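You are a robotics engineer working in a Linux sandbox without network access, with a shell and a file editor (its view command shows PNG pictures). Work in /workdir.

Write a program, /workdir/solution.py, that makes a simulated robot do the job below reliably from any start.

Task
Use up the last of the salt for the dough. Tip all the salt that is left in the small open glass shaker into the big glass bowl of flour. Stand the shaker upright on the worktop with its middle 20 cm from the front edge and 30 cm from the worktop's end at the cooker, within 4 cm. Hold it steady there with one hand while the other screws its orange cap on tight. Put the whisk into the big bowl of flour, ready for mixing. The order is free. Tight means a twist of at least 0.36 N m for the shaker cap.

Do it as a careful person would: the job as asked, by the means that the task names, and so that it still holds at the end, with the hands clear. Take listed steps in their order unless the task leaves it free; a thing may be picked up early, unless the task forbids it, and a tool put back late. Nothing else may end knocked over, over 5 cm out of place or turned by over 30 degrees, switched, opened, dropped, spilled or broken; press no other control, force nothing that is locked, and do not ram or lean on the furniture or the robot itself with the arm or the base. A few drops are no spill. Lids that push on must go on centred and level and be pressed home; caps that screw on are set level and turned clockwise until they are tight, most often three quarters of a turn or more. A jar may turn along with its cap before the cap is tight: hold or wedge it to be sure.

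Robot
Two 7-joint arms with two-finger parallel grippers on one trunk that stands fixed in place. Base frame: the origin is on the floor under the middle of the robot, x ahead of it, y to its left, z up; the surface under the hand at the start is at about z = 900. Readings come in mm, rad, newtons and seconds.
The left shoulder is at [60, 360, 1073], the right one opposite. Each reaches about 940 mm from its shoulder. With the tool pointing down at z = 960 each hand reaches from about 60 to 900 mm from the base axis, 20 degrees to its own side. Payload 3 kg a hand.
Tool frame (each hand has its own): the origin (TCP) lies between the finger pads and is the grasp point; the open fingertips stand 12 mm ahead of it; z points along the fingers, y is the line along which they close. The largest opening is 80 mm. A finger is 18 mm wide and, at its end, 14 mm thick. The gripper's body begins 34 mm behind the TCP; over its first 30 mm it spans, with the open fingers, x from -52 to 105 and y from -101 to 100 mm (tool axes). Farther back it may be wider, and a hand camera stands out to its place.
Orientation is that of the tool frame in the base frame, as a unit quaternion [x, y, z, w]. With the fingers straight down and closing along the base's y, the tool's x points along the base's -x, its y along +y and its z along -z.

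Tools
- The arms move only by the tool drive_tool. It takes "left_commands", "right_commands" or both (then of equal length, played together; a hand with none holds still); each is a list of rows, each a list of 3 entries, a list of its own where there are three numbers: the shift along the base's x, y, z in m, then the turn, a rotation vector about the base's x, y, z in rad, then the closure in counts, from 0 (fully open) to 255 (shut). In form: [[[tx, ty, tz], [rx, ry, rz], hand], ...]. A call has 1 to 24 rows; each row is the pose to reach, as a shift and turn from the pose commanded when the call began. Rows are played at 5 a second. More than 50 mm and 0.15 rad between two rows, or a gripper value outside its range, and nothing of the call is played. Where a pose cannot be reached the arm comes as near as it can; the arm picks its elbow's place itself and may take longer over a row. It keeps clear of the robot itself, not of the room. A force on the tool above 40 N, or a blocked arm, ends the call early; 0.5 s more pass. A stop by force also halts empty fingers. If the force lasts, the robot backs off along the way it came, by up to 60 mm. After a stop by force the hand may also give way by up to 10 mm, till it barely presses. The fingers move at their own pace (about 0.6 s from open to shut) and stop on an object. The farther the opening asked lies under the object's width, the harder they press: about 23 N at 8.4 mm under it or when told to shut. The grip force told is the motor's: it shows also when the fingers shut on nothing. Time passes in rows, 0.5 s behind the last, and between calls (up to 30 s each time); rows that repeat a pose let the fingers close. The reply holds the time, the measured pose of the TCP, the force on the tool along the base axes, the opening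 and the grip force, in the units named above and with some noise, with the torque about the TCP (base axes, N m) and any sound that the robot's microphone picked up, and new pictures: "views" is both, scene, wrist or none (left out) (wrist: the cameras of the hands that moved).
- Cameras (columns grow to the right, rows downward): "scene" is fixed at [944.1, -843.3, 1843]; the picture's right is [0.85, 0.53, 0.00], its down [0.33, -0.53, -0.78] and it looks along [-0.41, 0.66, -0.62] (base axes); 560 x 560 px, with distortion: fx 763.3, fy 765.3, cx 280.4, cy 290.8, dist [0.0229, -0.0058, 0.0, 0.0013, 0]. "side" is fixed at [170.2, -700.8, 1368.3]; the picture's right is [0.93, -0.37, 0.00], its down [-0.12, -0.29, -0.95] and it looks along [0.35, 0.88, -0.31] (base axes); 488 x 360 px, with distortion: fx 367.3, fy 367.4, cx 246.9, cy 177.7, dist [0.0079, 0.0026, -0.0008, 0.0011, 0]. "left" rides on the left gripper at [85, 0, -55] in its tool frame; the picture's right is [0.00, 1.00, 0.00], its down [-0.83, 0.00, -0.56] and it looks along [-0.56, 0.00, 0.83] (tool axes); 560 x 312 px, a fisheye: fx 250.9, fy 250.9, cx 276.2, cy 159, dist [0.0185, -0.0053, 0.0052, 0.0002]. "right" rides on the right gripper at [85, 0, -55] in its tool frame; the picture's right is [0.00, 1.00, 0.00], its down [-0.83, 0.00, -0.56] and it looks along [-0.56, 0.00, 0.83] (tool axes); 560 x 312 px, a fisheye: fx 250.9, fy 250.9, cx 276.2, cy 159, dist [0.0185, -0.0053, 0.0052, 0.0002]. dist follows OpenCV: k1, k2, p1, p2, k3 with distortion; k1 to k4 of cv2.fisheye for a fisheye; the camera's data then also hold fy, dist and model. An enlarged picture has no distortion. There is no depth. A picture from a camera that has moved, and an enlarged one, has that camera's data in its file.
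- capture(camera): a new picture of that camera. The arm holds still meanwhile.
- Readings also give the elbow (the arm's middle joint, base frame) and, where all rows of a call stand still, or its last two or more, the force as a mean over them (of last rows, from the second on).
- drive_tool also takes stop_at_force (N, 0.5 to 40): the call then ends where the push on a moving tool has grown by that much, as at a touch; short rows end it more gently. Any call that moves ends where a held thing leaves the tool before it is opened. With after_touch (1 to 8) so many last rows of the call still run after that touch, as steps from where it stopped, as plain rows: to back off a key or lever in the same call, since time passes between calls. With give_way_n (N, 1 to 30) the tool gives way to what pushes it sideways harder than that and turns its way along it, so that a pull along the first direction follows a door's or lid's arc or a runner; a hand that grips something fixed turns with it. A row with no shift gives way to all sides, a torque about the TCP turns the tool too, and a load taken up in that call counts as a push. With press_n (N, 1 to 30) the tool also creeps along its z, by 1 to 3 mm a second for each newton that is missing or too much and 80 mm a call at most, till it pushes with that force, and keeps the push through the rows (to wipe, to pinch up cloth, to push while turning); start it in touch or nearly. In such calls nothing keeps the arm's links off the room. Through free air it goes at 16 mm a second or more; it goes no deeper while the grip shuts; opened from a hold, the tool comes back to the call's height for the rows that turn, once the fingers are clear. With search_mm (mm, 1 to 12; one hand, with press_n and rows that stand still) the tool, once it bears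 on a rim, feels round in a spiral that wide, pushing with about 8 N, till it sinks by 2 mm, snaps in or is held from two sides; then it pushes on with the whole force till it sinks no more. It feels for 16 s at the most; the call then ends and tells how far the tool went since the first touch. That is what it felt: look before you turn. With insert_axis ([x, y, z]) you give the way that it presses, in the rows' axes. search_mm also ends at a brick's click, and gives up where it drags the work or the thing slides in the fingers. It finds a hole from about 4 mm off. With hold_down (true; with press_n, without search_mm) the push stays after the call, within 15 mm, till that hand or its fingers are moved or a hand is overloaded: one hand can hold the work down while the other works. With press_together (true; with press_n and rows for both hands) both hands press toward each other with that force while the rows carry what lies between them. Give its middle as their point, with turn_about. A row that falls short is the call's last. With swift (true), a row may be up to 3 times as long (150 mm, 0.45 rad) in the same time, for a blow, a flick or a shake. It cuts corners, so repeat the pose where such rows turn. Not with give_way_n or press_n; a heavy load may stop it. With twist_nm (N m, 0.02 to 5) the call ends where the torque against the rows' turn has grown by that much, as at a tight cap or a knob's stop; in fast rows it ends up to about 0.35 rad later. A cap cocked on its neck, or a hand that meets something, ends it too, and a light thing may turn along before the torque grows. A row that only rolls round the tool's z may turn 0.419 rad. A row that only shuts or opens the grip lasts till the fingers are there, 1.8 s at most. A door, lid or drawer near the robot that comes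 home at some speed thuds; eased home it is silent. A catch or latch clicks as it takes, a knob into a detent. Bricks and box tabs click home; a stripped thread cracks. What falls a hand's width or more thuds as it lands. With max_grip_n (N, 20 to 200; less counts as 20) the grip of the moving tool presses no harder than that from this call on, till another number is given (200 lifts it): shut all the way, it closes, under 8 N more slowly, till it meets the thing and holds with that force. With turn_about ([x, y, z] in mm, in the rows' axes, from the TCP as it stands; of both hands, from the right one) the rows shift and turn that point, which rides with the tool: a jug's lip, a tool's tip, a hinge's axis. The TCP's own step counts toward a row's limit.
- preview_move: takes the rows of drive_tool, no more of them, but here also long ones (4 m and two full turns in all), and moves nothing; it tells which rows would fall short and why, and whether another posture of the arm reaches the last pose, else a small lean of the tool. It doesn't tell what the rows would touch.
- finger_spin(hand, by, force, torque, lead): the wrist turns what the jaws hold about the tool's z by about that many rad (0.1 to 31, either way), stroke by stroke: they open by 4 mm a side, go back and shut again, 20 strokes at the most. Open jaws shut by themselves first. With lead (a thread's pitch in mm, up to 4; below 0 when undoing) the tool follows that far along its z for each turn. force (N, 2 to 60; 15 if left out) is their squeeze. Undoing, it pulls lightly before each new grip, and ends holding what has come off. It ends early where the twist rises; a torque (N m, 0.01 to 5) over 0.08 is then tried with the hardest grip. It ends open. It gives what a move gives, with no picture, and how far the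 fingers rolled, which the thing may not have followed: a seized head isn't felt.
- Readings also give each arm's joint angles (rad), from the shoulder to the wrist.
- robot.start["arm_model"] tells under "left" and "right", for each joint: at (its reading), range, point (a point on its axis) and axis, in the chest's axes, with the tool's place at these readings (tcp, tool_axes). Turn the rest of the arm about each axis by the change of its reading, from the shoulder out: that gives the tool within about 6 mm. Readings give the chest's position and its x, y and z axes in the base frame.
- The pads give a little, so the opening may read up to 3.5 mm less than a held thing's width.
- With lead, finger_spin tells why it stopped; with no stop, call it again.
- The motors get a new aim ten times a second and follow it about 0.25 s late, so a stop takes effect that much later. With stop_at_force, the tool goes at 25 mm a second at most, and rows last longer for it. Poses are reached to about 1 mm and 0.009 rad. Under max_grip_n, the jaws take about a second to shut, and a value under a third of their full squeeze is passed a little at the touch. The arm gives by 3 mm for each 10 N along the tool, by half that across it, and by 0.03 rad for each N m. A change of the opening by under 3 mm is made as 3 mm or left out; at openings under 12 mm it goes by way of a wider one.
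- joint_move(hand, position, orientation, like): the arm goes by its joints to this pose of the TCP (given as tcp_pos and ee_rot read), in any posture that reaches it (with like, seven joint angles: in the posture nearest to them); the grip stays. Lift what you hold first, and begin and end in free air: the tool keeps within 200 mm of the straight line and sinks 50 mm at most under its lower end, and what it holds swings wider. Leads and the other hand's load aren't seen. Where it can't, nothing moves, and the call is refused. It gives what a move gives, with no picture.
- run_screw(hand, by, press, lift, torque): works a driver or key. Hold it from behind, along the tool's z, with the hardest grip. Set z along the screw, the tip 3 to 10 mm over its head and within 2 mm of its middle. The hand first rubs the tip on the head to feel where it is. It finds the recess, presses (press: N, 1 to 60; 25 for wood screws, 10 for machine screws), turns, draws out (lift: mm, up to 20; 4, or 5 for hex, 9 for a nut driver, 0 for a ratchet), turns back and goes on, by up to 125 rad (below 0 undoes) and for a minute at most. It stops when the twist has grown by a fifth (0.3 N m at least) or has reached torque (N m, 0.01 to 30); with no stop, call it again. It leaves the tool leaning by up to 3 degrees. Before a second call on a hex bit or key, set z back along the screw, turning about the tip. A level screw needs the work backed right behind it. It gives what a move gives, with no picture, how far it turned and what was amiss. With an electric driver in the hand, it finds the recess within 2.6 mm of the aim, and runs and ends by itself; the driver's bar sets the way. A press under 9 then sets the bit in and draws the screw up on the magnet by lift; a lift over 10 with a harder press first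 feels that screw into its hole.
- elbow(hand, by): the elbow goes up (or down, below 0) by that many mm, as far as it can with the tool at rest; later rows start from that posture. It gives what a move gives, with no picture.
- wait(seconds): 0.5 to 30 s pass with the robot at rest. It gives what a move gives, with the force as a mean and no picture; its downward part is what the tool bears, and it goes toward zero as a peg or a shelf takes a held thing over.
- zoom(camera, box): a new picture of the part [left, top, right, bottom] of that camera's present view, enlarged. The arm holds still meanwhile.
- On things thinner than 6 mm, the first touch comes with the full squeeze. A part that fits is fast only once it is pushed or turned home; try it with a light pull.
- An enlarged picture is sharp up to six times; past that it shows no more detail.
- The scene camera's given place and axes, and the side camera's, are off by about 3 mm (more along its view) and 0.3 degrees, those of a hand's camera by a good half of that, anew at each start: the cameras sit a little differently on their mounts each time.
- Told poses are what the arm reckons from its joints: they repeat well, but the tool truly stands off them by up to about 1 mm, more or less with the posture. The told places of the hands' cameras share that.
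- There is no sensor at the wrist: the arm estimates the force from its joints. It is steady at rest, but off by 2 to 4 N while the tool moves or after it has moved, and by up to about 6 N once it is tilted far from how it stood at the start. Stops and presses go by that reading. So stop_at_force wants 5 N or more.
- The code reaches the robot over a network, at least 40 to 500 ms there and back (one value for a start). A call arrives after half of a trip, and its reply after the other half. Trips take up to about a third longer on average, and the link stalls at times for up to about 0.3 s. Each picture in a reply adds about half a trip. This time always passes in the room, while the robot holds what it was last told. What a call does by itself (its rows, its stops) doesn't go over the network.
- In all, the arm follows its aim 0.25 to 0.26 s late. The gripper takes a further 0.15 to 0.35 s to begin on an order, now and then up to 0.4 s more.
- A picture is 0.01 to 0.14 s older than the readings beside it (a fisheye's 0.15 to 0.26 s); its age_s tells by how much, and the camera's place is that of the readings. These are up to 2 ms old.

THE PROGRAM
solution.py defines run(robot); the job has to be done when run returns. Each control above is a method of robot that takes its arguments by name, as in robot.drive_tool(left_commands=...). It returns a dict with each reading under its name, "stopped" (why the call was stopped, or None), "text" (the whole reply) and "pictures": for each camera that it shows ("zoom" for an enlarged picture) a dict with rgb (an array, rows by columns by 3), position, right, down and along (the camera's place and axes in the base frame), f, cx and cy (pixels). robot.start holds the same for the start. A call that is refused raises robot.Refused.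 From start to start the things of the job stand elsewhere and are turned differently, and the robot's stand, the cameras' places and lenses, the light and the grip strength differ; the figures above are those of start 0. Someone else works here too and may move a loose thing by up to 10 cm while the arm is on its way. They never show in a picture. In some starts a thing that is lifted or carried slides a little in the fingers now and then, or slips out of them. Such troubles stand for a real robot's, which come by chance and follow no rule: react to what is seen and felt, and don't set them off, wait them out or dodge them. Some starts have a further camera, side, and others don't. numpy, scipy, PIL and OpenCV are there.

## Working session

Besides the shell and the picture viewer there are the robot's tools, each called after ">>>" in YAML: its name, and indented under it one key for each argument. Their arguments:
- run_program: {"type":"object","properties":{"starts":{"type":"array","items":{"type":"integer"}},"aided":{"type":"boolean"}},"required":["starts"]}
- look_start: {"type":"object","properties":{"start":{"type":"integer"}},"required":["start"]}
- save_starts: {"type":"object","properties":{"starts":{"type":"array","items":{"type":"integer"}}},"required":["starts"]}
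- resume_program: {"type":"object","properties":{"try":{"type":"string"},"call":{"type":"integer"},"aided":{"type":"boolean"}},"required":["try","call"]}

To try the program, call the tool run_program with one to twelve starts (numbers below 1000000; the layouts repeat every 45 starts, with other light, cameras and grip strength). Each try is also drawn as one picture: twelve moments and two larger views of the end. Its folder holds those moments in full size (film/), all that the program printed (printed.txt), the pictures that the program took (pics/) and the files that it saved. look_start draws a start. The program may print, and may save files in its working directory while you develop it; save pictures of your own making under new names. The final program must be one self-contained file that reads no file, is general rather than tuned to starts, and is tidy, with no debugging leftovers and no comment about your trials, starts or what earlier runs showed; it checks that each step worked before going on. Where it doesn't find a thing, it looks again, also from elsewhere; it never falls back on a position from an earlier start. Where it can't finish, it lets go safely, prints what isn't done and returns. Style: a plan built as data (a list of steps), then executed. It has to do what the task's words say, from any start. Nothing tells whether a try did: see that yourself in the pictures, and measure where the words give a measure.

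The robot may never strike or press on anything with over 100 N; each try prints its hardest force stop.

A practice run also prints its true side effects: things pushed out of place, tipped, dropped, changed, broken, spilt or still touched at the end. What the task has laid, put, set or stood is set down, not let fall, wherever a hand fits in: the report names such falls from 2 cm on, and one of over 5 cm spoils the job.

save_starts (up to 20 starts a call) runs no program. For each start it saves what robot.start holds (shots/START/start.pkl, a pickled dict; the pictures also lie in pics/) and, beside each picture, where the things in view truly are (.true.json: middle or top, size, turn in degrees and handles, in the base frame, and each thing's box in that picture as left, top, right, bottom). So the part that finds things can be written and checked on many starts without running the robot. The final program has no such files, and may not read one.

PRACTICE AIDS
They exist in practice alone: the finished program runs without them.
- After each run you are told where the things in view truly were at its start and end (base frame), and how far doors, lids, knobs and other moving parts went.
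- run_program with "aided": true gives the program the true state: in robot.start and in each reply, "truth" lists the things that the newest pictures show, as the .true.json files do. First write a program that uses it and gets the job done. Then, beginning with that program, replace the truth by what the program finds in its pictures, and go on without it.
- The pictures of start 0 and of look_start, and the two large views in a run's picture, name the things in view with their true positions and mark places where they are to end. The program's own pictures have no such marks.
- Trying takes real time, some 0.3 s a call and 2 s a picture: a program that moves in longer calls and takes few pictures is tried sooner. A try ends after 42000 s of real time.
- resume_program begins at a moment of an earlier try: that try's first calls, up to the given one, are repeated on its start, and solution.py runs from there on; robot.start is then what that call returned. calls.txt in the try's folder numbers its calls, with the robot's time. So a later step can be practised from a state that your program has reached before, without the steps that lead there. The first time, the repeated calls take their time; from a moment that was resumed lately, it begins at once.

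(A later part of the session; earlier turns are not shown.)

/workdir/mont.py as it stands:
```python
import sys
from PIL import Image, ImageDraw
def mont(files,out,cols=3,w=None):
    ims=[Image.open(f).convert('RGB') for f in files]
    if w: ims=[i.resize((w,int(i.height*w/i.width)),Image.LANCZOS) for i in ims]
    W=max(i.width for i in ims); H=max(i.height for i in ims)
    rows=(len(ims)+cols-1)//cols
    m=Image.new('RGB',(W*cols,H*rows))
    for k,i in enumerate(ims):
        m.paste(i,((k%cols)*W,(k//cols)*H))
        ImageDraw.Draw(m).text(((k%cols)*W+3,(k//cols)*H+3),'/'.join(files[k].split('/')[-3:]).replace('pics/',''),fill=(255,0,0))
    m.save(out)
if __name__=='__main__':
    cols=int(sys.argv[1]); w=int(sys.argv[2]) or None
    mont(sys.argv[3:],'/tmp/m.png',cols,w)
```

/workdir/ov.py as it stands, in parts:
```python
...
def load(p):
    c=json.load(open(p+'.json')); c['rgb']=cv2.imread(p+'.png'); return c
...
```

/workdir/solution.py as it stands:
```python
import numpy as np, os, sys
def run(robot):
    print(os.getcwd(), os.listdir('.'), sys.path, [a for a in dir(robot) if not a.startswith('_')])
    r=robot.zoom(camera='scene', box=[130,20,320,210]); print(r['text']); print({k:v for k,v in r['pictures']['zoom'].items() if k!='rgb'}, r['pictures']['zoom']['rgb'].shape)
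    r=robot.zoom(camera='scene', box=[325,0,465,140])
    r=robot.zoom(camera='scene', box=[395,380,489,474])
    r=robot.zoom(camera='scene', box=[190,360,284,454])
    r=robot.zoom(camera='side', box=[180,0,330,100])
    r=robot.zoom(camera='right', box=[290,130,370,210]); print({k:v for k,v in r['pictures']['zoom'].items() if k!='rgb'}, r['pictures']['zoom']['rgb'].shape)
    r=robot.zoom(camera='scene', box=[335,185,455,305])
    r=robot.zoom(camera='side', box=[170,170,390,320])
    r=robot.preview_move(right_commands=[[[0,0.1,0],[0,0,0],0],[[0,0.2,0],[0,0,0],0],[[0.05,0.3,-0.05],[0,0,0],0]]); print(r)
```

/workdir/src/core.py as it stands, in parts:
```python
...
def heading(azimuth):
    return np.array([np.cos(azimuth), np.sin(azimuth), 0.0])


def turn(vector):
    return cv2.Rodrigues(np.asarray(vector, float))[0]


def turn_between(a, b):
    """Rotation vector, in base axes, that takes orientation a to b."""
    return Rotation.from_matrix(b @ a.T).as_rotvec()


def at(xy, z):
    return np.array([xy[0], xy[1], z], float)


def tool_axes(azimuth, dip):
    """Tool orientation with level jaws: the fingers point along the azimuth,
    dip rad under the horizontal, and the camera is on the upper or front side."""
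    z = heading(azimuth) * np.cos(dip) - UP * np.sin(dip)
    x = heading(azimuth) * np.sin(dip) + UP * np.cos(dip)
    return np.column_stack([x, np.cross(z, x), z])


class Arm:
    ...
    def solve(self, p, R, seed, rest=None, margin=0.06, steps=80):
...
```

```bash
cd /workdir; cat > src/rig0.py <<'E'


class Rig:
    def __init__(self, robot):
        self.robot = robot
        self.now = dict(robot.start)
        self.closure = {"left": 0, "right": 0}
        s = robot.start
        self.arms = {h: Arm(s["arm_model"][h], s["chest position"], s["chest axes"]) for h in self.closure}

    def call(self, name, **arguments):
        reply = getattr(self.robot, name)(**arguments)
        self.now.update(reply)
        if reply.get('stopped'): print('STOP', name, reply['stopped'])
        return reply

    def pose(self, hand):
        return (np.array(self.now[hand + "_tcp_pos"], float),
                Rotation.from_quat(self.now[hand + "_ee_rot"]).as_matrix())

    def joints(self, hand):
        return np.array(self.now[hand + "_joint angles"], float)

    def play(self, hand, poses, **options):
        for first in range(0, len(poses), 24):
            p0, R0 = self.pose(hand)
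            rows = [[((p - p0) / 1000).tolist(), turn_between(R0, R).tolist(), self.closure[hand]]
                    for p, R in poses[first:first + 24]]
            reply = self.call("drive_tool", **{hand + "_commands": rows}, **options)
            if reply["stopped"]:
                break
        return reply

    def move(self, hand, p, R=None, step=40.0, swing=0.12, settle=0, **options):
        p0, R0 = self.pose(hand)
        R = R0 if R is None else R
        w = turn_between(R0, R)
        n = int(np.ceil(max(np.linalg.norm(p - p0) / step, np.linalg.norm(w) / swing, 1)))
        return self.play(hand, [(p0 + (p - p0) * k / n, turn(w * k / n) @ R0) for k in list(range(1, n + 1))+[n]*settle], **options)

    def jump(self, hand, p, R, q):
        return self.call("joint_move", hand=hand, position=[float(v) for v in p],
                         orientation=Rotation.from_matrix(R).as_quat().tolist(), like=[float(v) for v in q])

    def grip(self, hand, width, **options):
        self.closure[hand] = int(round(255 * (1 - width / 80)))
        return self.call("drive_tool", **{hand + "_commands": [[[0, 0, 0], [0, 0, 0], self.closure[hand]]] * 3}, **options)

    def show(self, hand, tag=''):
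        n=self.now
        print(tag, hand, 't',n['time'], n[hand+'_tcp_pos'], 'F',n[hand+'_force'], 'T',n[hand+'_wrist_torque'], 'w',n[hand+'_grip_width'], n[hand+'_gripper_force'], 'q',n[hand+'_joint angles'])

    def truth(self, name):
        for t in self.now['truth']:
            if t['name']==name: return t

    def zoom_at(self, cam, P, half):
        c=self.robot.start['pictures'][cam]
        d=np.array(P)-c['position']; z=d@c['along']
        u,v=c['f']*(d@c['right'])/z+c['cx'],c['f']*(d@c['down'])/z+c['cy']; h=half*c['f']/z
        H,W=c['rgb'].shape[:2]
        return self.call('zoom',camera=cam,box=[int(max(0,u-h)),int(max(0,v-h)),int(min(W,u+h)),int(min(H,v+h))])
rad=np.radians
np.set_printoptions(precision=2,suppress=True,linewidth=200)
E
cat > src/e1.py <<'E'
def run(robot):
    g=Rig(robot)
    S=np.array(g.truth('salt shaker')['centre']); B=np.array(g.truth('glass mixing bowl')['centre'])
    az=rad(70); R=tool_axes(az,rad(4))
    g.move('left',np.array([400,450,1350.]))
    rest=np.array([0,0.5,0,1.8,2.0,1.3,0.8])
    p=at(S,1130)-heading(az)*70
    q=g.arms['right'].solve(p,R,rest,rest); print(q)
    r=g.jump('right',p,R,q); print(r['text'])
    g.call('capture',camera='right')
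    g.move('right',at(p,1000),R); g.show('right')
    g.move('right',at(p,957),R,step=15,stop_at_force=10,views='both'); g.show('right')
    g.zoom_at('side',g.pose('right')[0]-heading(az)*100,250)
    g.call('zoom',camera='right',box=[176,20,376,220])
    g.move('right',at(S,957)-heading(az)*2,R,step=15,stop_at_force=10,views='wrist'); g.show('right')
    r=g.grip('right',0,views='both'); print(r['text'])
    g.call('zoom',camera='right',box=[156,72,396,312])
    g.call('wait',seconds=1); g.show('right')
    g.move('right',at(g.pose('right')[0],1140),R,views='wrist'); g.show('right')
    g.call('wait',seconds=1); g.show('right')
    p=at(B,1140)+[15,0,0]
    R2=tool_axes(rad(75),rad(4))
    g.move('right',p,R2,views='both'); g.show('right')
    for a in (70,100,120,140,165):
        g.move('right',p,turn(-R2[:,2]*rad(a))@R2,swing=0.08,settle=3); g.show('right',a)
        g.zoom_at('scene',at(B,1020),170)
        g.call('capture',camera='right')
    g.move('right',p,R2,views='both'); g.show('right')
    g.call('wait',seconds=1); g.show('right')
    g.call('zoom',camera='right',box=[156,72,396,312])
E
cat src/core.py src/rig0.py src/e1.py > solution.py
```

```text
(no output)
```

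>>> run_program:
  starts: [0]
  aided: true

```text
start 0: the program ran to its end; ended at 48 s after 33 calls; force stops 0; side effects: salt shaker is still touched; picture: runs/004_start0/film.png
truly, at the start (base frame, mm): salt shaker middle [738.0, -44.0, 949.0], turned -180.0 degrees; glass mixing bowl middle [454.0, 34.0, 959.0], turned 171.0 degrees; worktop front top [475.0, 300.0, 900.0], turned -90.0 degrees; whisk middle [445.0, 413.0, 922.0], turned 154.0 degrees; kitchen scale tare button middle [652.0, 146.0, 919.0], slid to -0.0 (shut 0.0, open 2.0)
truly, at the end (base frame, mm): salt shaker middle [469.0, 36.0, 1132.0], turned -175.0 degrees; glass mixing bowl middle [454.0, 34.0, 959.0], turned 171.0 degrees; worktop front top [475.0, 300.0, 900.0], turned -90.0 degrees; whisk middle [445.0, 413.0, 922.0], turned 154.0 degrees; shaker cap middle [430.0, -150.0, 911.0], turned -90.0 degrees; kitchen scale tare button middle [652.0, 146.0, 919.0], slid to -0.0 (shut 0.0, open 2.0); kitchen scale middle [735.0, 205.0, 909.0], turned -87.0 degrees; top baking unit drawer middle [584.0, -138.0, 771.0], slid to 0.0 (shut 0.0, open 475.0)
truly, parts that move: kitchen scale tare button slides from 0 (shut) to 2 (open) mm: -0 at the start, -0 to -0 on the way, -0 at the end; top baking unit drawer slides from 0 (shut) to 475 (open) mm: 0 at the start, 0 to 0 on the way, 0 at the end
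0.162, 0.66, 0.108, 1.752, 1.962, 1.082, 0.634]
time: 15.7
left_tcp_pos: [399.6, 450.2, 1350.2]
left_ee_rot: [0.0, 1.0, 0.0, 0.0]
left_force: [-0.5, 1.7, 0.8]
left_mean force: [-0.66, 1.76, 0.8]
left_wrist_torque: [-0.51, -0.05, -0.05]
left_grip_width: 80.0
left_gripper_force: 0.0
left_joint angles: [-0.005, -0.546, -0.159, 1.869, -0.084, 1.813, -0.161]
left_elbow: [-35.2, 373.1, 1384.9]
right_tcp_pos: [737.2, -46.1, 957.2]
right_ee_rot: [0.599, 0.421, 0.558, -0.391]
right_force: [-4.4, 2.7, -0.4]
right_mean force: [-4.49, 2.82, -0.41]
right_wrist_torque: [0.07, -0.15, -0.3]
right_grip_width: 42.4
right_gripper_force: 23.2
right_joint angles: [0.161, 0.661, 0.106, 1.749, 1.951, 1.087, 0.639]
right_elbow: [314.1, -309.9, 1272.1]
right joints allow a turn about the tool's z of: [1.396, -4.363]
chest position: [0.0, 0.1, 1073.0]
chest axes: [[1.0, 0.0, 0.0], [0.0, 1.0, 0.0], [0.0, 0.0, 1.0]]
 right t 17.6 [737.2, -46.1, 957.2] F [-4.6, 2.8, -0.4] T [0.07, -0.12, -0.33] w 42.4 23.0 q [0.161, 0.661, 0.106, 1.749, 1.951, 1.087, 0.639]
 right t 19.3 [737.1, -46.0, 1140.4] F [-3.5, 2.6, -2.2] T [0.09, -0.19, -0.3] w 42.4 22.4 q [0.159, 0.372, 0.126, 1.756, 1.833, 0.986, 0.948]
 right t 21.0 [737.1, -46.0, 1140.1] F [-3.5, 2.7, -2.2] T [0.06, -0.21, -0.29] w 42.4 23.3 q [0.159, 0.372, 0.126, 1.756, 1.834, 0.988, 0.946]
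 right t 23.0 [468.3, 34.3, 1139.4] F [-3.3, 3.5, -2.8] T [0.19, -0.12, -0.32] w 42.4 23.3 q [0.304, -0.208, 0.302, 2.457, 2.189, 0.922, 0.726]
70 right t 27.6 [469.5, 34.0, 1140.7] F [-3.7, 2.1, -1.3] T [-0.01, -0.13, -0.23] w 42.4 22.8 q [0.239, -0.213, 0.361, 2.454, 2.182, 0.93, -0.471]
100 right t 30.6 [469.0, 34.3, 1139.5] F [-2.8, 2.8, -1.4] T [-0.02, -0.09, -0.21] w 42.4 22.6 q [0.209, -0.215, 0.391, 2.456, 2.183, 0.93, -0.998]
120 right t 33.4 [469.6, 33.4, 1139.6] F [-3.7, 3.5, -1.4] T [0.1, -0.06, -0.44] w 42.4 23.4 q [0.188, -0.213, 0.403, 2.456, 2.171, 0.948, -1.339]
140 right t 36.0 [468.2, 34.3, 1140.4] F [-3.4, 1.9, -1.7] T [-0.04, 0.02, -0.24] w 42.4 22.5 q [0.171, -0.222, 0.428, 2.461, 2.194, 0.944, -1.702]
165 right t 38.9 [469.6, 33.6, 1140.2] F [-3.1, 1.8, -2.2] T [0.14, -0.08, -0.22] w 42.4 22.7 q [0.143, -0.22, 0.449, 2.456, 2.18, 0.953, -2.122]
 right t 45.8 [469.3, 33.4, 1139.8] F [-4.2, 3.6, -1.1] T [-0.02, -0.05, -0.35] w 42.4 22.7 q [0.328, -0.206, 0.276, 2.454, 2.176, 0.918, 0.73]
 right t 47.6 [469.3, 33.4, 1139.7] F [-4.2, 3.5, -1.4] T [0.01, -0.05, -0.35] w 42.4 23.0 q [0.328, -0.206, 0.276, 2.454, 2.176, 0.918, 0.731]
```

```bash
cd /workdir; head -60 runs/004_start0/printed.txt | cut -c1-220 | grep -v '^left_' | head -30; ls runs/004_start0/pics/*.png | xargs -n1 basename | tr '\n' ' '; cat runs/004_start0/calls.txt | tr '\n' ';'
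```

```text
[0.1  0.28 0.06 1.91 1.81 1.11 0.91]
time: 5.2
right_tcp_pos: [714.2, -110.1, 1129.9]
right_ee_rot: [0.598, 0.421, 0.557, -0.393]
right_force: [-2.6, 1.8, 1.0]
right_wrist_torque: [-0.01, -0.11, -0.19]
right_grip_width: 80.0
right_gripper_force: 0.1
right_joint angles: [0.119, 0.279, 0.044, 1.911, 1.812, 1.115, 0.913]
right_elbow: [225.1, -336.9, 1353.9]
chest position: [0.0, 0.1, 1073.0]
chest axes: [[1.0, 0.0, 0.0], [0.0, 1.0, 0.0], [0.0, 0.0, 1.0]]
 right t 7.0 [714.2, -109.3, 1000.4] F [-4.0, 1.3, -0.7] T [0.03, -0.21, -0.32] w 80.0 0.1 q [0.098, 0.487, 0.059, 1.923, 1.897, 1.168, 0.674]
 right t 9.4 [714.0, -110.1, 956.7] F [-2.0, 1.7, 0.9] T [-0.06, -0.16, -0.11] w 80.0 0.0 q [0.091, 0.572, 0.063, 1.902, 1.913, 1.189, 0.607]
 right t 13.3 [736.8, -45.6, 956.8] F [-4.5, 1.8, -0.3] T [0.11, -0.09, -0.34] w 80.0 0.0 q [0.162, 0.66, 0.108, 1.752, 1.962, 1.082, 0.634]
time: 15.7
right_tcp_pos: [737.2, -46.1, 957.2]
right_ee_rot: [0.599, 0.421, 0.558, -0.391]
right_force: [-4.4, 2.7, -0.4]
right_mean force: [-4.49, 2.82, -0.41]
right_wrist_torque: [0.07, -0.15, -0.3]
right_grip_width: 42.4
right_gripper_force: 23.2
right_joint angles: [0.161, 0.661, 0.106, 1.749, 1.951, 1.087, 0.639]
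right_elbow: [314.1, -309.9, 1272.1]
right joints allow a turn about the tool's z of: [1.396, -4.363]
chest position: [0.0, 0.1, 1073.0]
chest axes: [[1.0, 0.0, 0.0], [0.0, 1.0, 0.0], [0.0, 0.0, 1.0]]
 right t 17.6 [737.2, -46.1, 957.2] F [-4.6, 2.8, -0.4] T [0.07, -0.12, -0.33] w 42.4 23.0 q [0.161, 0.661, 0.106, 1.749, 1.951, 1.087, 0.639]
 right t 19.3 [737.1, -46.0, 1140.4] F [-3.5, 2.6, -2.2] T [0.09, -0.19, -0.3] w 42.4 22.4 q [0.159, 0.372, 0.126, 1.756, 1.833, 0.986, 0.948]
000_left.png 000_right.png 000_scene.png 000_side.png 004_right.png 006_right.png 006_scene.png 007_zoom.png 008_zoom.png 009_right.png 010_right.png 010_scene.png 011_zoom.png 013_right.png 016_right.png 016_scene.png 018_zoom.png 019_right.png 022_zoom.png 023_right.png 025_zoom.png 026_right.png 029_zoom.png 030_right.png 032_zoom.png 033_right.png 034_right.png 034_scene.png 035_right.png 035_scene.png 037_zoom.png 1 2.0 s drive_tool;2 5.2 s joint_move;3 5.3 s capture;4 7.0 s drive_tool;5 9.4 s drive_tool;6 9.7 s zoom;7 9.8 s zoom;8 13.3 s drive_tool;9 15.7 s drive_tool;10 15.9 s zoom;11 17.6 s wait;12 19.3 s drive_tool;13 21.0 s wait;14 23.0 s drive_tool;15 27.6 s drive_tool;16 27.7 s zoom;17 27.9 s capture;18 30.6 s drive_tool;19 30.7 s zoom;20 31.1 s capture;21 33.4 s drive_tool;22 33.5 s zoom;23 33.7 s capture;24 36.0 s drive_tool;25 36.1 s zoom;26 36.4 s capture;27 38.9 s drive_tool;28 39.0 s zoom;29 39.2 s capture;30 44.9 s drive_tool;31 45.8 s drive_tool;32 47.6 s wait;33 47.7 s zoom;
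```

View /workdir/runs/004_start0/film.png

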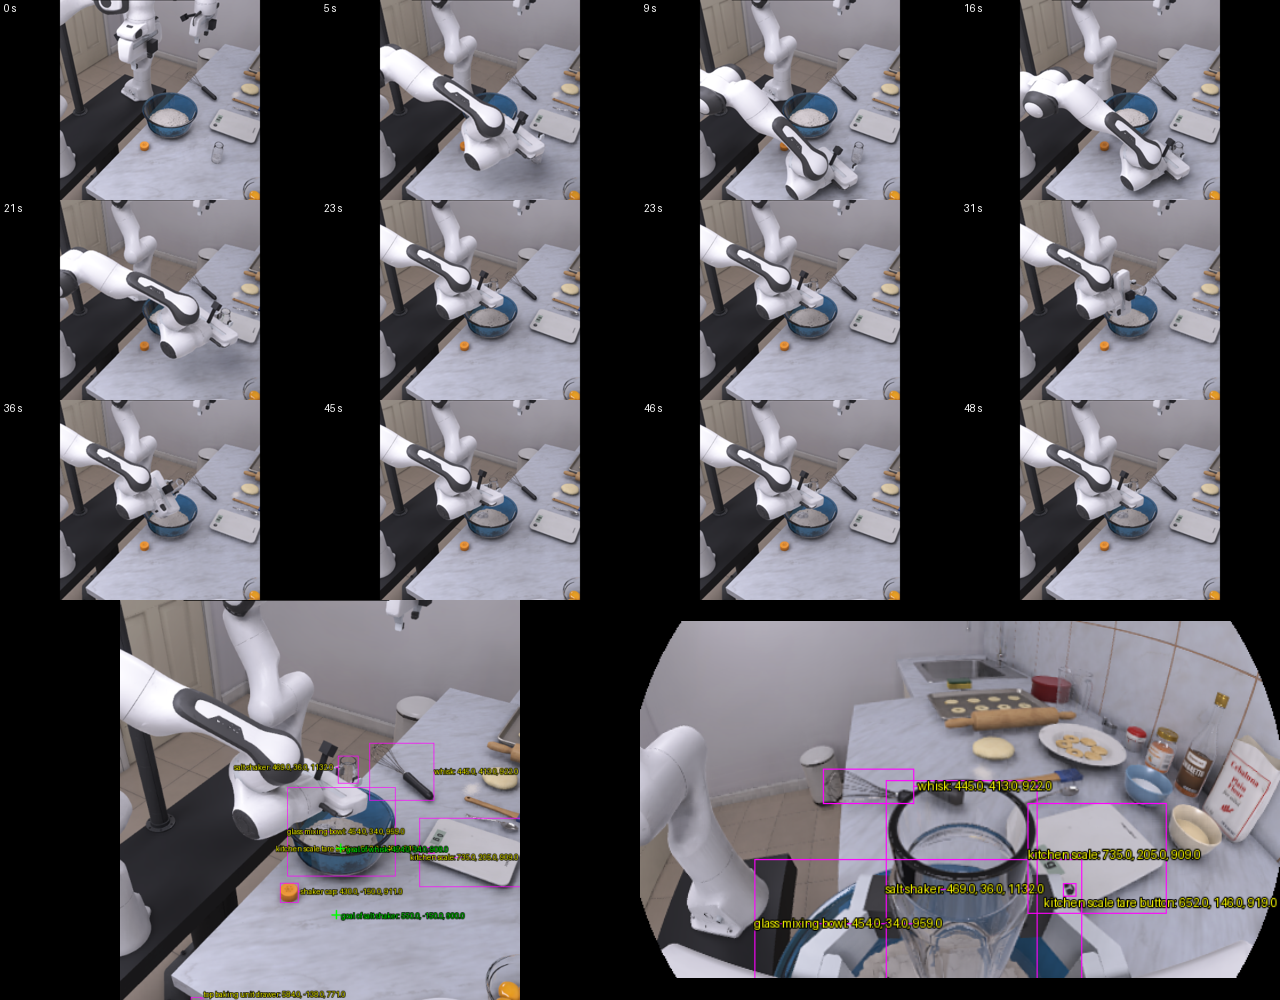

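```bash
cd /workdir/runs/004_start0/pics; python3 ../../../mont.py 4 420 007_zoom.png 008_zoom.png 011_zoom.png 037_zoom.png 018_zoom.png 022_zoom.png 025_zoom.png 032_zoom.png; cp /tmp/m.png /tmp/m1.png;  python3 ../../../mont.py 3 560 006_right.png 010_right.png 019_right.png 023_right.png 026_right.png 030_right.png 033_right.png 035_right.png 004_right.png
```

```text
(no output)
```

View /tmp/m1.png

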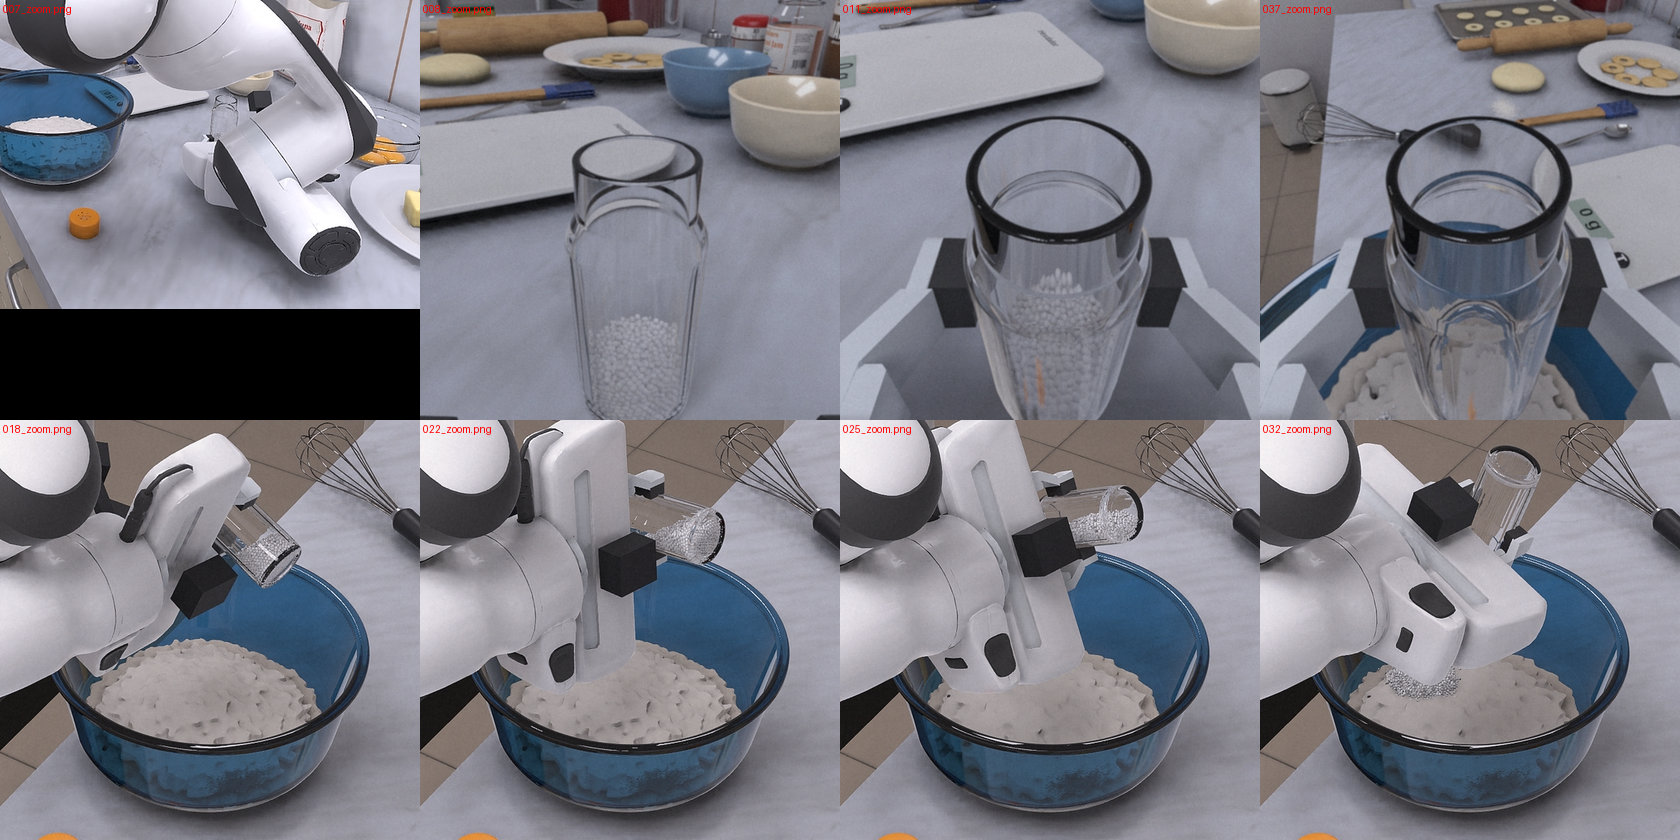

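View /tmp/m.png

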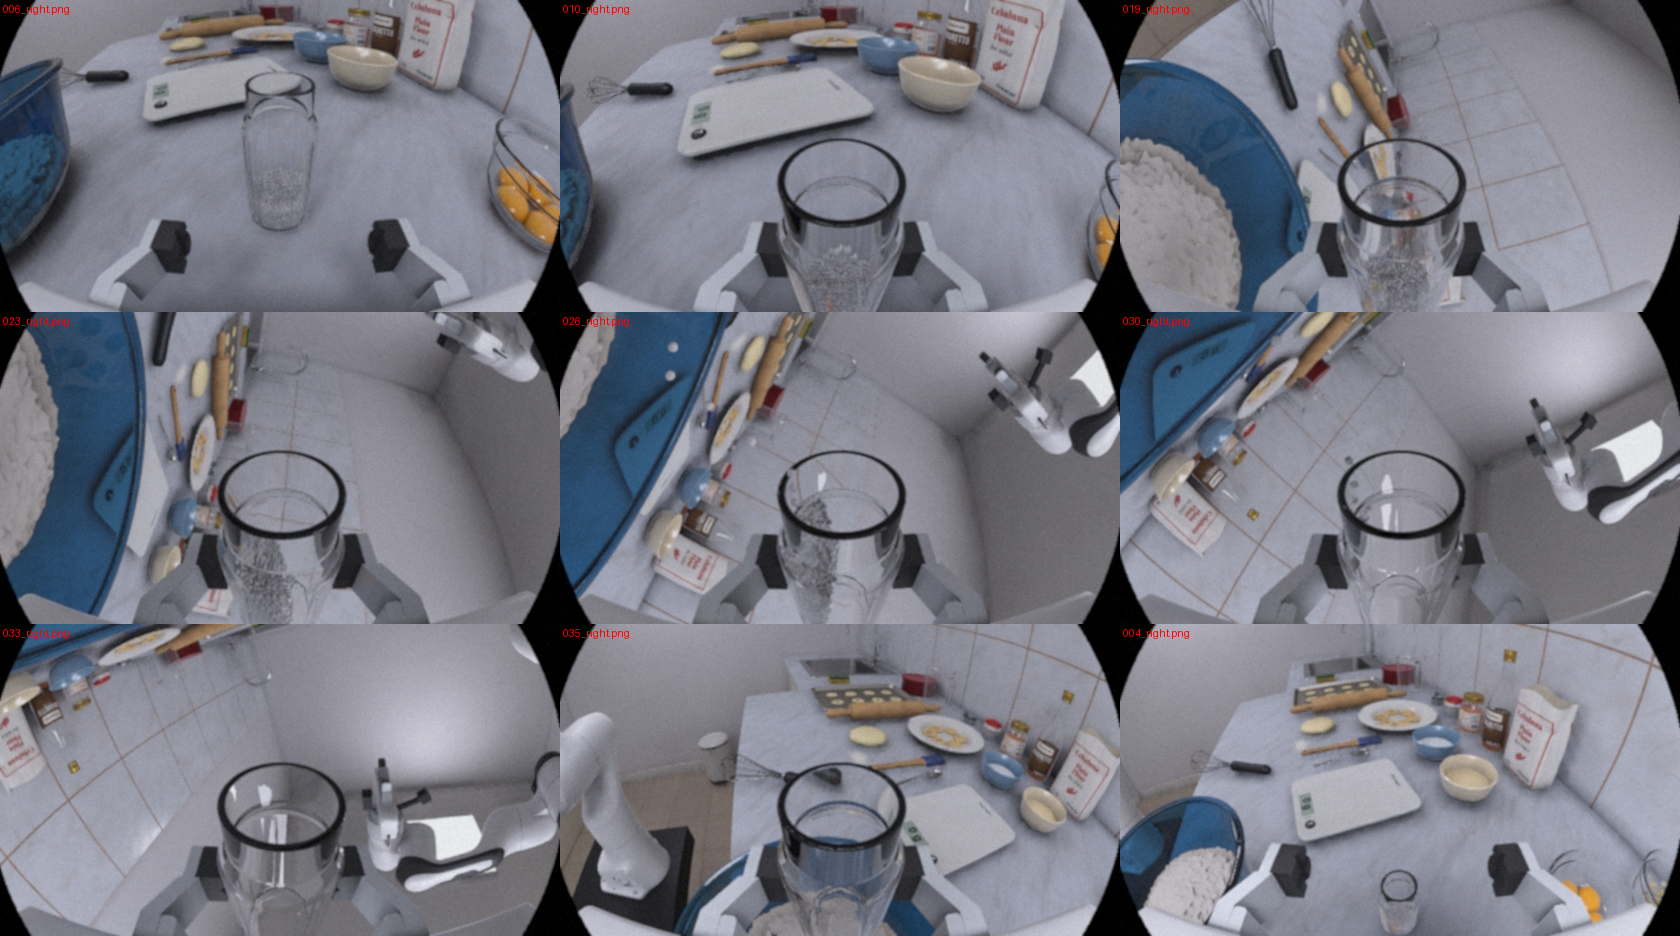

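```bash
cd /workdir
cat > src/e2.py <<'E'
def run(robot):
    robot.start.setdefault('arm_model',None)
    import pickle
    s0=pickle.load(open('/workdir/shots/0/start.pkl','rb'))
    print(robot.start.keys())
    robot.start['arm_model']=s0['arm_model']; robot.start['pictures']=s0['pictures']
    g=Rig(robot); g.closure['right']=255
    G=np.array([550,-160,0.]); az=rad(100); R=tool_axes(az,rad(4))
    g.move('right',at(G,1140),R); g.move('right',at(G,968),R); g.show('right')
    r=g.move('right',at(G,950),R,step=3,stop_at_force=5); g.show('right')
    g.grip('right',80); g.show('right')
    g.move('right',at(G-heading(az)*70,960),R)
    g.move('right',at(G-heading(az)*150,1100),R)
    C=np.array([430,-150,0.]); caz=rad(50); RC=tool_axes(caz,rad(60))
    rest=np.array([0.7,0.5,0,1.5,0,1.0,-1.5])
    q=g.arms['left'].solve(at(C,1150),RC,rest,rest); print(q)
    g.jump('left',at(C,1150),RC,q); g.show('left')
    g.call('capture',camera='left')
    g.move('left',at(C,1030),RC,views='both'); g.show('left')
    g.grip('left',62)
    g.move('left',at(C,940),RC,views='wrist'); g.show('left')
    g.move('left',at(C,917),RC,step=5,stop_at_force=6); g.show('left')
    g.grip('left',0,views='wrist'); g.show('left')
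    g.zoom_at('side',at(C,950),130)
    g.move('left',at(C,1080),RC); g.show('left')
    g.call('zoom',camera='left',box=[176,112,376,312])
    RC=tool_axes(rad(-10),rad(60))
    g.move('left',at(G,1080),RC,views='both'); g.show('left')
    g.move('right',at(G-heading(az)*70,957),R)
    g.move('right',at(G,957),R,step=15,stop_at_force=8)
    g.grip('right',0,views='both'); g.show('right')
    g.move('left',at(G,1030),RC,step=10,stop_at_force=8,views='wrist'); g.show('left')
    g.call('zoom',camera='right',box=[156,12,396,252])
    g.call('zoom',camera='left',box=[176,112,376,312])
    g.zoom_at('scene',at(G,1020),130)
    g.zoom_at('side',at(G,1020),130)
    print(g.truth('shaker cap'),g.truth('salt shaker'))
E
cat src/core.py src/rig0.py src/e2.py > solution.py
```

```text
(no output)
```

>>> resume_program:
  try: "004_start0"
  call: 32
  aided: true

```text
start 0: the program ran to its end; ended at 84 s after 25 calls; force stops 0; side effects: salt shaker is still touched; salt shaker/cap is still touched; picture: runs/005_start0/film.png
truly, at the start (base frame, mm): salt shaker middle [738.0, -44.0, 949.0], turned -180.0 degrees; glass mixing bowl middle [454.0, 34.0, 959.0], turned 171.0 degrees; worktop front top [475.0, 300.0, 900.0], turned -90.0 degrees; whisk middle [445.0, 413.0, 922.0], turned 154.0 degrees; kitchen scale tare button middle [652.0, 146.0, 919.0], slid to -0.0 (shut 0.0, open 2.0)
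truly, at the end (base frame, mm): salt shaker middle [549.0, -158.0, 949.0], turned -150.0 degrees; glass mixing bowl middle [454.0, 34.0, 959.0], turned 171.0 degrees; worktop front top [475.0, 300.0, 900.0], turned -90.0 degrees; whisk middle [445.0, 413.0, 922.0], turned 154.0 degrees; shaker cap middle [550.0, -160.0, 1023.0], turned -142.0 degrees; top baking unit drawer middle [584.0, -138.0, 771.0], slid to 0.0 (shut 0.0, open 475.0); kitchen scale tare button middle [652.0, 146.0, 919.0], slid to -0.0 (shut 0.0, open 2.0); second baking unit drawer middle [584.0, -138.0, 629.0], slid to 0.0 (shut 0.0, open 475.0); butter chunk middle [862.0, -305.0, 921.0]; butter chunk middle [857.0, -367.0, 920.0]; egg yolk middle [934.0, -136.0, 912.0]; butter chunk middle [915.0, -295.0, 922.0]; egg yolk middle [939.0, -173.0, 912.0]; butter chunk middle [897.0, -340.0, 917.0]; butter plate middle [900.0, -341.0, 912.0], turned -90.0 degrees; kitchen scale middle [735.0, 205.0, 909.0], turned -87.0 degrees
truly, parts that move: kitchen scale tare button slides from 0 (shut) to 2 (open) mm: -0 at the start, -0 to -0 on the way, -0 at the end; top baking unit drawer slides from 0 (shut) to 475 (open) mm: 0 at the start, 0 to 0 on the way, 0 at the end; second baking unit drawer slides from 0 (shut) to 475 (open) mm: 0 at the start, 0 to 0 on the way, 0 at the end; cooker front left knob turns from 180 (shut) to 0 (open) degrees: 180 at the start, 180 to 180 on the way, 180 at the end
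eft_joint angles', 'left_elbow', 'right_tcp_pos', 'right_ee_rot', 'right_force', 'right_mean force', 'right_wrist_torque', 'right_grip_width', 'right_gripper_force', 'right_joint angles', 'right_elbow', 'chest position', 'chest axes', 'truth', 'pictures', 'arm_model'])
 right t 51.0 [550.7, -160.5, 967.7] F [-2.6, 2.7, -1.8] T [0.14, -0.09, -0.16] w 42.4 22.9 q [0.035, 0.403, -0.054, 2.161, 1.389, 1.634, 0.569]
STOP drive_tool stopped in row 6 (right hand): the force on the tool changed by as much as was asked; the commanded pose now lies on the row's line, as far along as the tool got
 right t 52.8 [550.5, -159.8, 957.4] F [-2.5, 3.0, -0.5] T [0.11, -0.04, -0.11] w 42.3 22.4 q [0.035, 0.426, -0.051, 2.155, 1.391, 1.63, 0.543]
 right t 54.4 [550.5, -159.8, 957.5] F [-3.0, 3.0, -0.5] T [0.12, -0.1, -0.11] w 80.0 0.1 q [0.037, 0.421, -0.052, 2.157, 1.389, 1.623, 0.543]
[ 0.99  0.35  0.13  1.42 -0.52  1.61 -1.11]
 left t 60.3 [430.4, -149.8, 1149.9] F [-0.9, 0.4, 1.1] T [-0.23, -0.2, -0.02] w 80.0 0.0 q [0.963, 0.347, 0.164, 1.422, -0.527, 1.607, -1.1]
 left t 61.7 [430.4, -149.3, 1030.1] F [-1.2, 2.0, 2.0] T [-0.44, 0.02, -0.18] w 80.0 0.0 q [0.941, 0.405, 0.168, 1.635, -0.557, 1.372, -0.977]
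 left t 65.5 [429.7, -149.9, 939.8] F [-1.8, 0.4, 1.8] T [-0.38, -0.15, -0.1] w 61.9 0.1 q [0.935, 0.506, 0.159, 1.71, -0.606, 1.215, -0.888]
 left t 67.2 [429.6, -149.8, 917.2] F [-2.1, 1.7, 0.6] T [-0.36, -0.16, -0.22] w 61.9 0.1 q [0.935, 0.539, 0.155, 1.719, -0.62, 1.182, -0.866]
 left t 68.9 [429.6, -149.8, 917.2] F [-2.1, 1.7, 0.5] T [-0.36, -0.17, -0.21] w 41.9 22.7 q [0.935, 0.539, 0.157, 1.721, -0.62, 1.182, -0.866]
 left t 70.8 [430.7, -149.8, 1081.4] F [-0.8, 1.7, 0.6] T [-0.32, -0.17, -0.05] w 41.4 22.0 q [0.923, 0.37, 0.195, 1.559, -0.543, 1.471, -1.026]
 left t 73.5 [550.2, -160.6, 1080.1] F [0.1, 0.3, 0.6] T [-0.34, -0.01, 0.11] w 41.4 22.4 q [0.677, 0.332, 0.209, 1.738, -0.599, 0.745, -2.079]
 right t 80.9 [550.2, -159.8, 956.6] F [-3.8, 1.5, -2.8] T [0.37, -0.08, -0.3] w 42.3 23.3 q [0.005, 0.422, -0.019, 2.155, 1.377, 1.613, 0.555]
 left t 83.6 [549.6, -159.9, 1029.0] F [0.3, 0.9, 1.2] T [-0.27, 0.16, -0.05] w 41.4 22.2 q [0.686, 0.386, 0.188, 1.785, -0.665, 0.658, -2.0]
{'name': 'shaker cap', 'centre': [550.0, -160.0, 1023.0], 'size': [42.0, 42.0, 22.0], 'yaw': -142.0, 'tilt': 2, 'foot_top_z': [1011.0, 1034.0]} {'name': 'salt shaker', 'centre': [549.0, -158.0, 949.0], 'size': [44.0, 44.0, 98.0], 'yaw': -150.0, 'tilt': 0, 'foot_top_z': [900.0, 999.0]}
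```

```bash
cd /workdir/runs/005_start0/pics; ls *.png | tr '\n' ' '; cat ../calls.txt | tail -27 | tr '\n' ';'; python3 ../../../mont.py 3 520 $(ls *zoom.png)
```

```text
050_left.png 051_left.png 051_scene.png 053_left.png 056_left.png 057_zoom.png 059_zoom.png 060_left.png 060_scene.png 064_right.png 064_scene.png 065_left.png 066_zoom.png 067_zoom.png 068_zoom.png 069_zoom.png 31 45.8 s drive_tool;32 47.6 s wait;33 49.4 s drive_tool;34 51.0 s drive_tool;35 52.8 s drive_tool;36 54.4 s drive_tool;37 55.4 s drive_tool;38 57.1 s drive_tool;39 60.3 s joint_move;40 60.4 s capture;41 61.7 s drive_tool;42 64.2 s drive_tool;43 65.5 s drive_tool;44 67.2 s drive_tool;45 68.9 s drive_tool;46 69.1 s zoom;47 70.8 s drive_tool;48 70.9 s zoom;49 73.5 s drive_tool;50 75.3 s drive_tool;51 78.7 s drive_tool;52 80.9 s drive_tool;53 83.6 s drive_tool;54 83.8 s zoom;55 84.0 s zoom;56 84.2 s zoom;57 84.4 s zoom;
```

View /tmp/m.png

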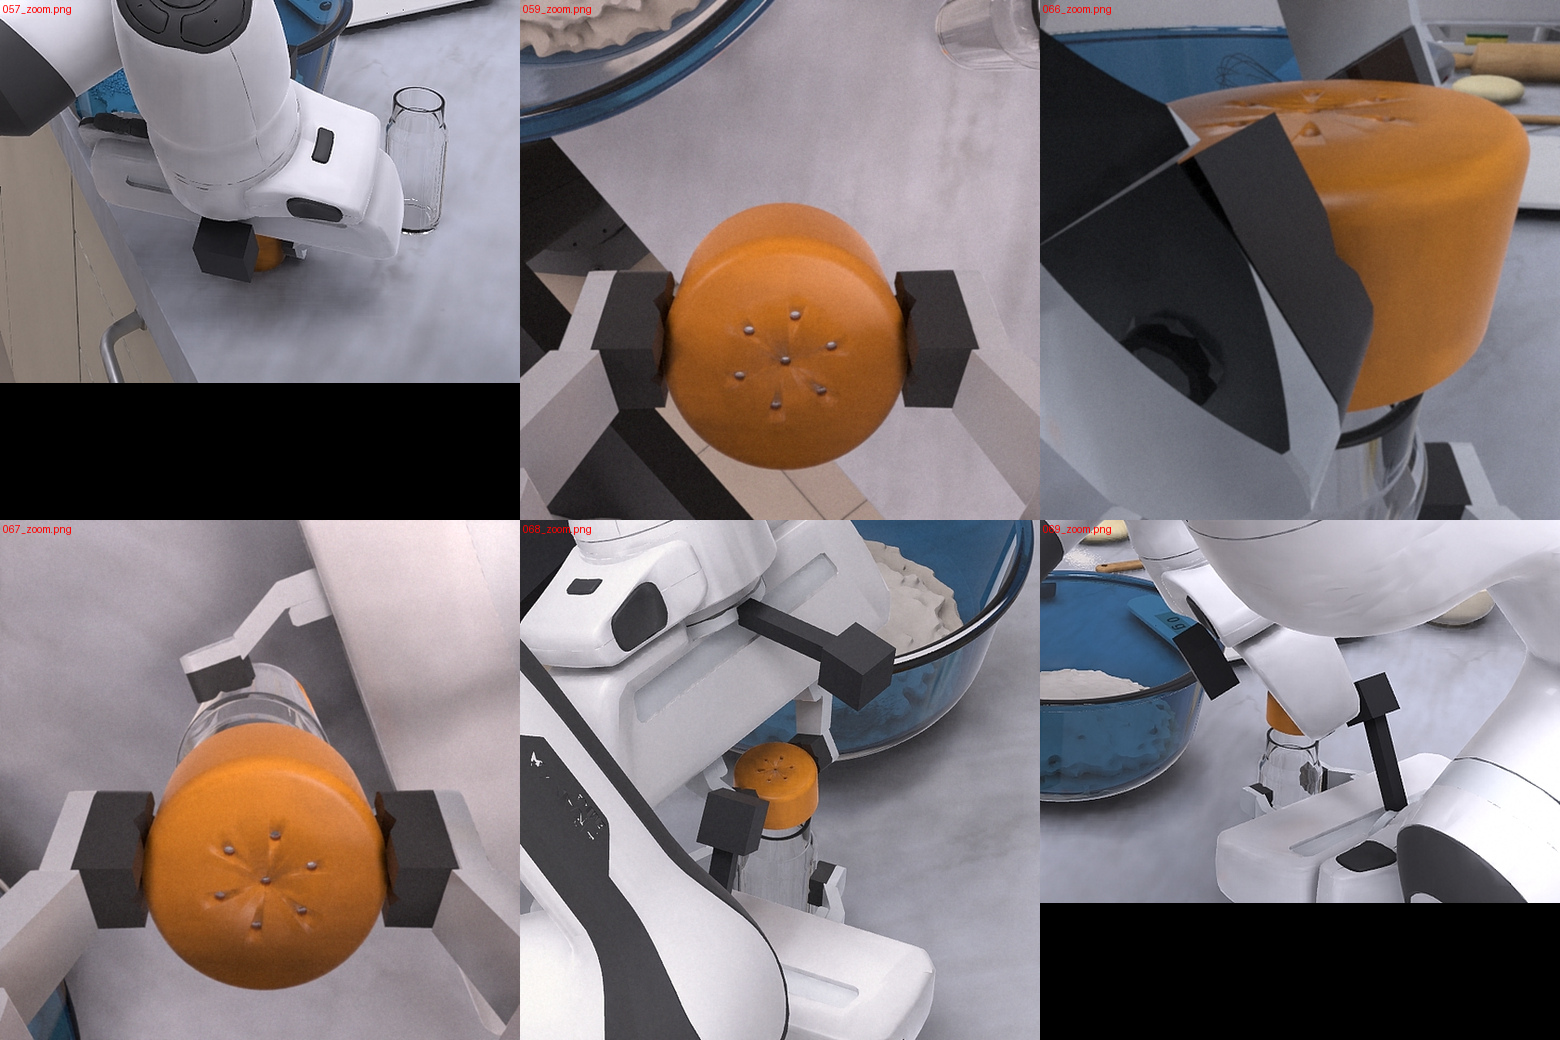

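```bash
cd /workdir; cat > src/e3.py <<'E'
def run(robot):
    g=Rig(robot); g.closure['right']=255; g.closure['left']=255
    def tr():
        g.call('capture',camera='right')
        c,s=g.truth('shaker cap'),g.truth('salt shaker')
        print('    cap',c and (c['centre'],c['yaw'],c['tilt']),'shaker',s and (s['centre'],s['yaw'],s['tilt']), 'RT',g.now['right_wrist_torque'],'RF',g.now['right_force'])
    def sh(t):
        n=g.now; R=g.pose('left')[1]
        print(t,n['left_tcp_pos'],'az %.1f'%np.degrees(np.arctan2(R[1,2],R[0,2])),'F',n['left_force'],'T',n['left_wrist_torque'],'q7',n['left_joint angles'][6])
    G=np.array([549.,-158,0])
    g.move('left',at(G,1022),tool_axes(rad(-15),rad(60))); sh('a')
    g.move('left',at(G,1000),step=2,stop_at_force=5); sh('b'); tr()
    g.call('zoom',camera='right',box=[156,42,396,282])
    for k in range(7):
        p,R=g.pose('left')
        rows=[[[0,0,0],[0,0,-rad(48)*i/10],255] for i in range(1,11)]
        r=g.call('drive_tool',left_commands=rows,press_n=5,insert_axis=[0,0,-1],twist_nm=0.5); sh(k); tr()
        if k==0: print(r['text'][:300])
        if r['stopped']: break
        g.grip('left',54)
        g.move('left',at(G,g.pose('left')[0][2]),tool_axes(rad(-15),rad(60)))
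        g.grip('left',0); sh('  re')
    g.call('zoom',camera='right',box=[156,42,396,282])
E
cat src/core.py src/rig0.py src/e3.py > solution.py
```

```text
(no output)
```

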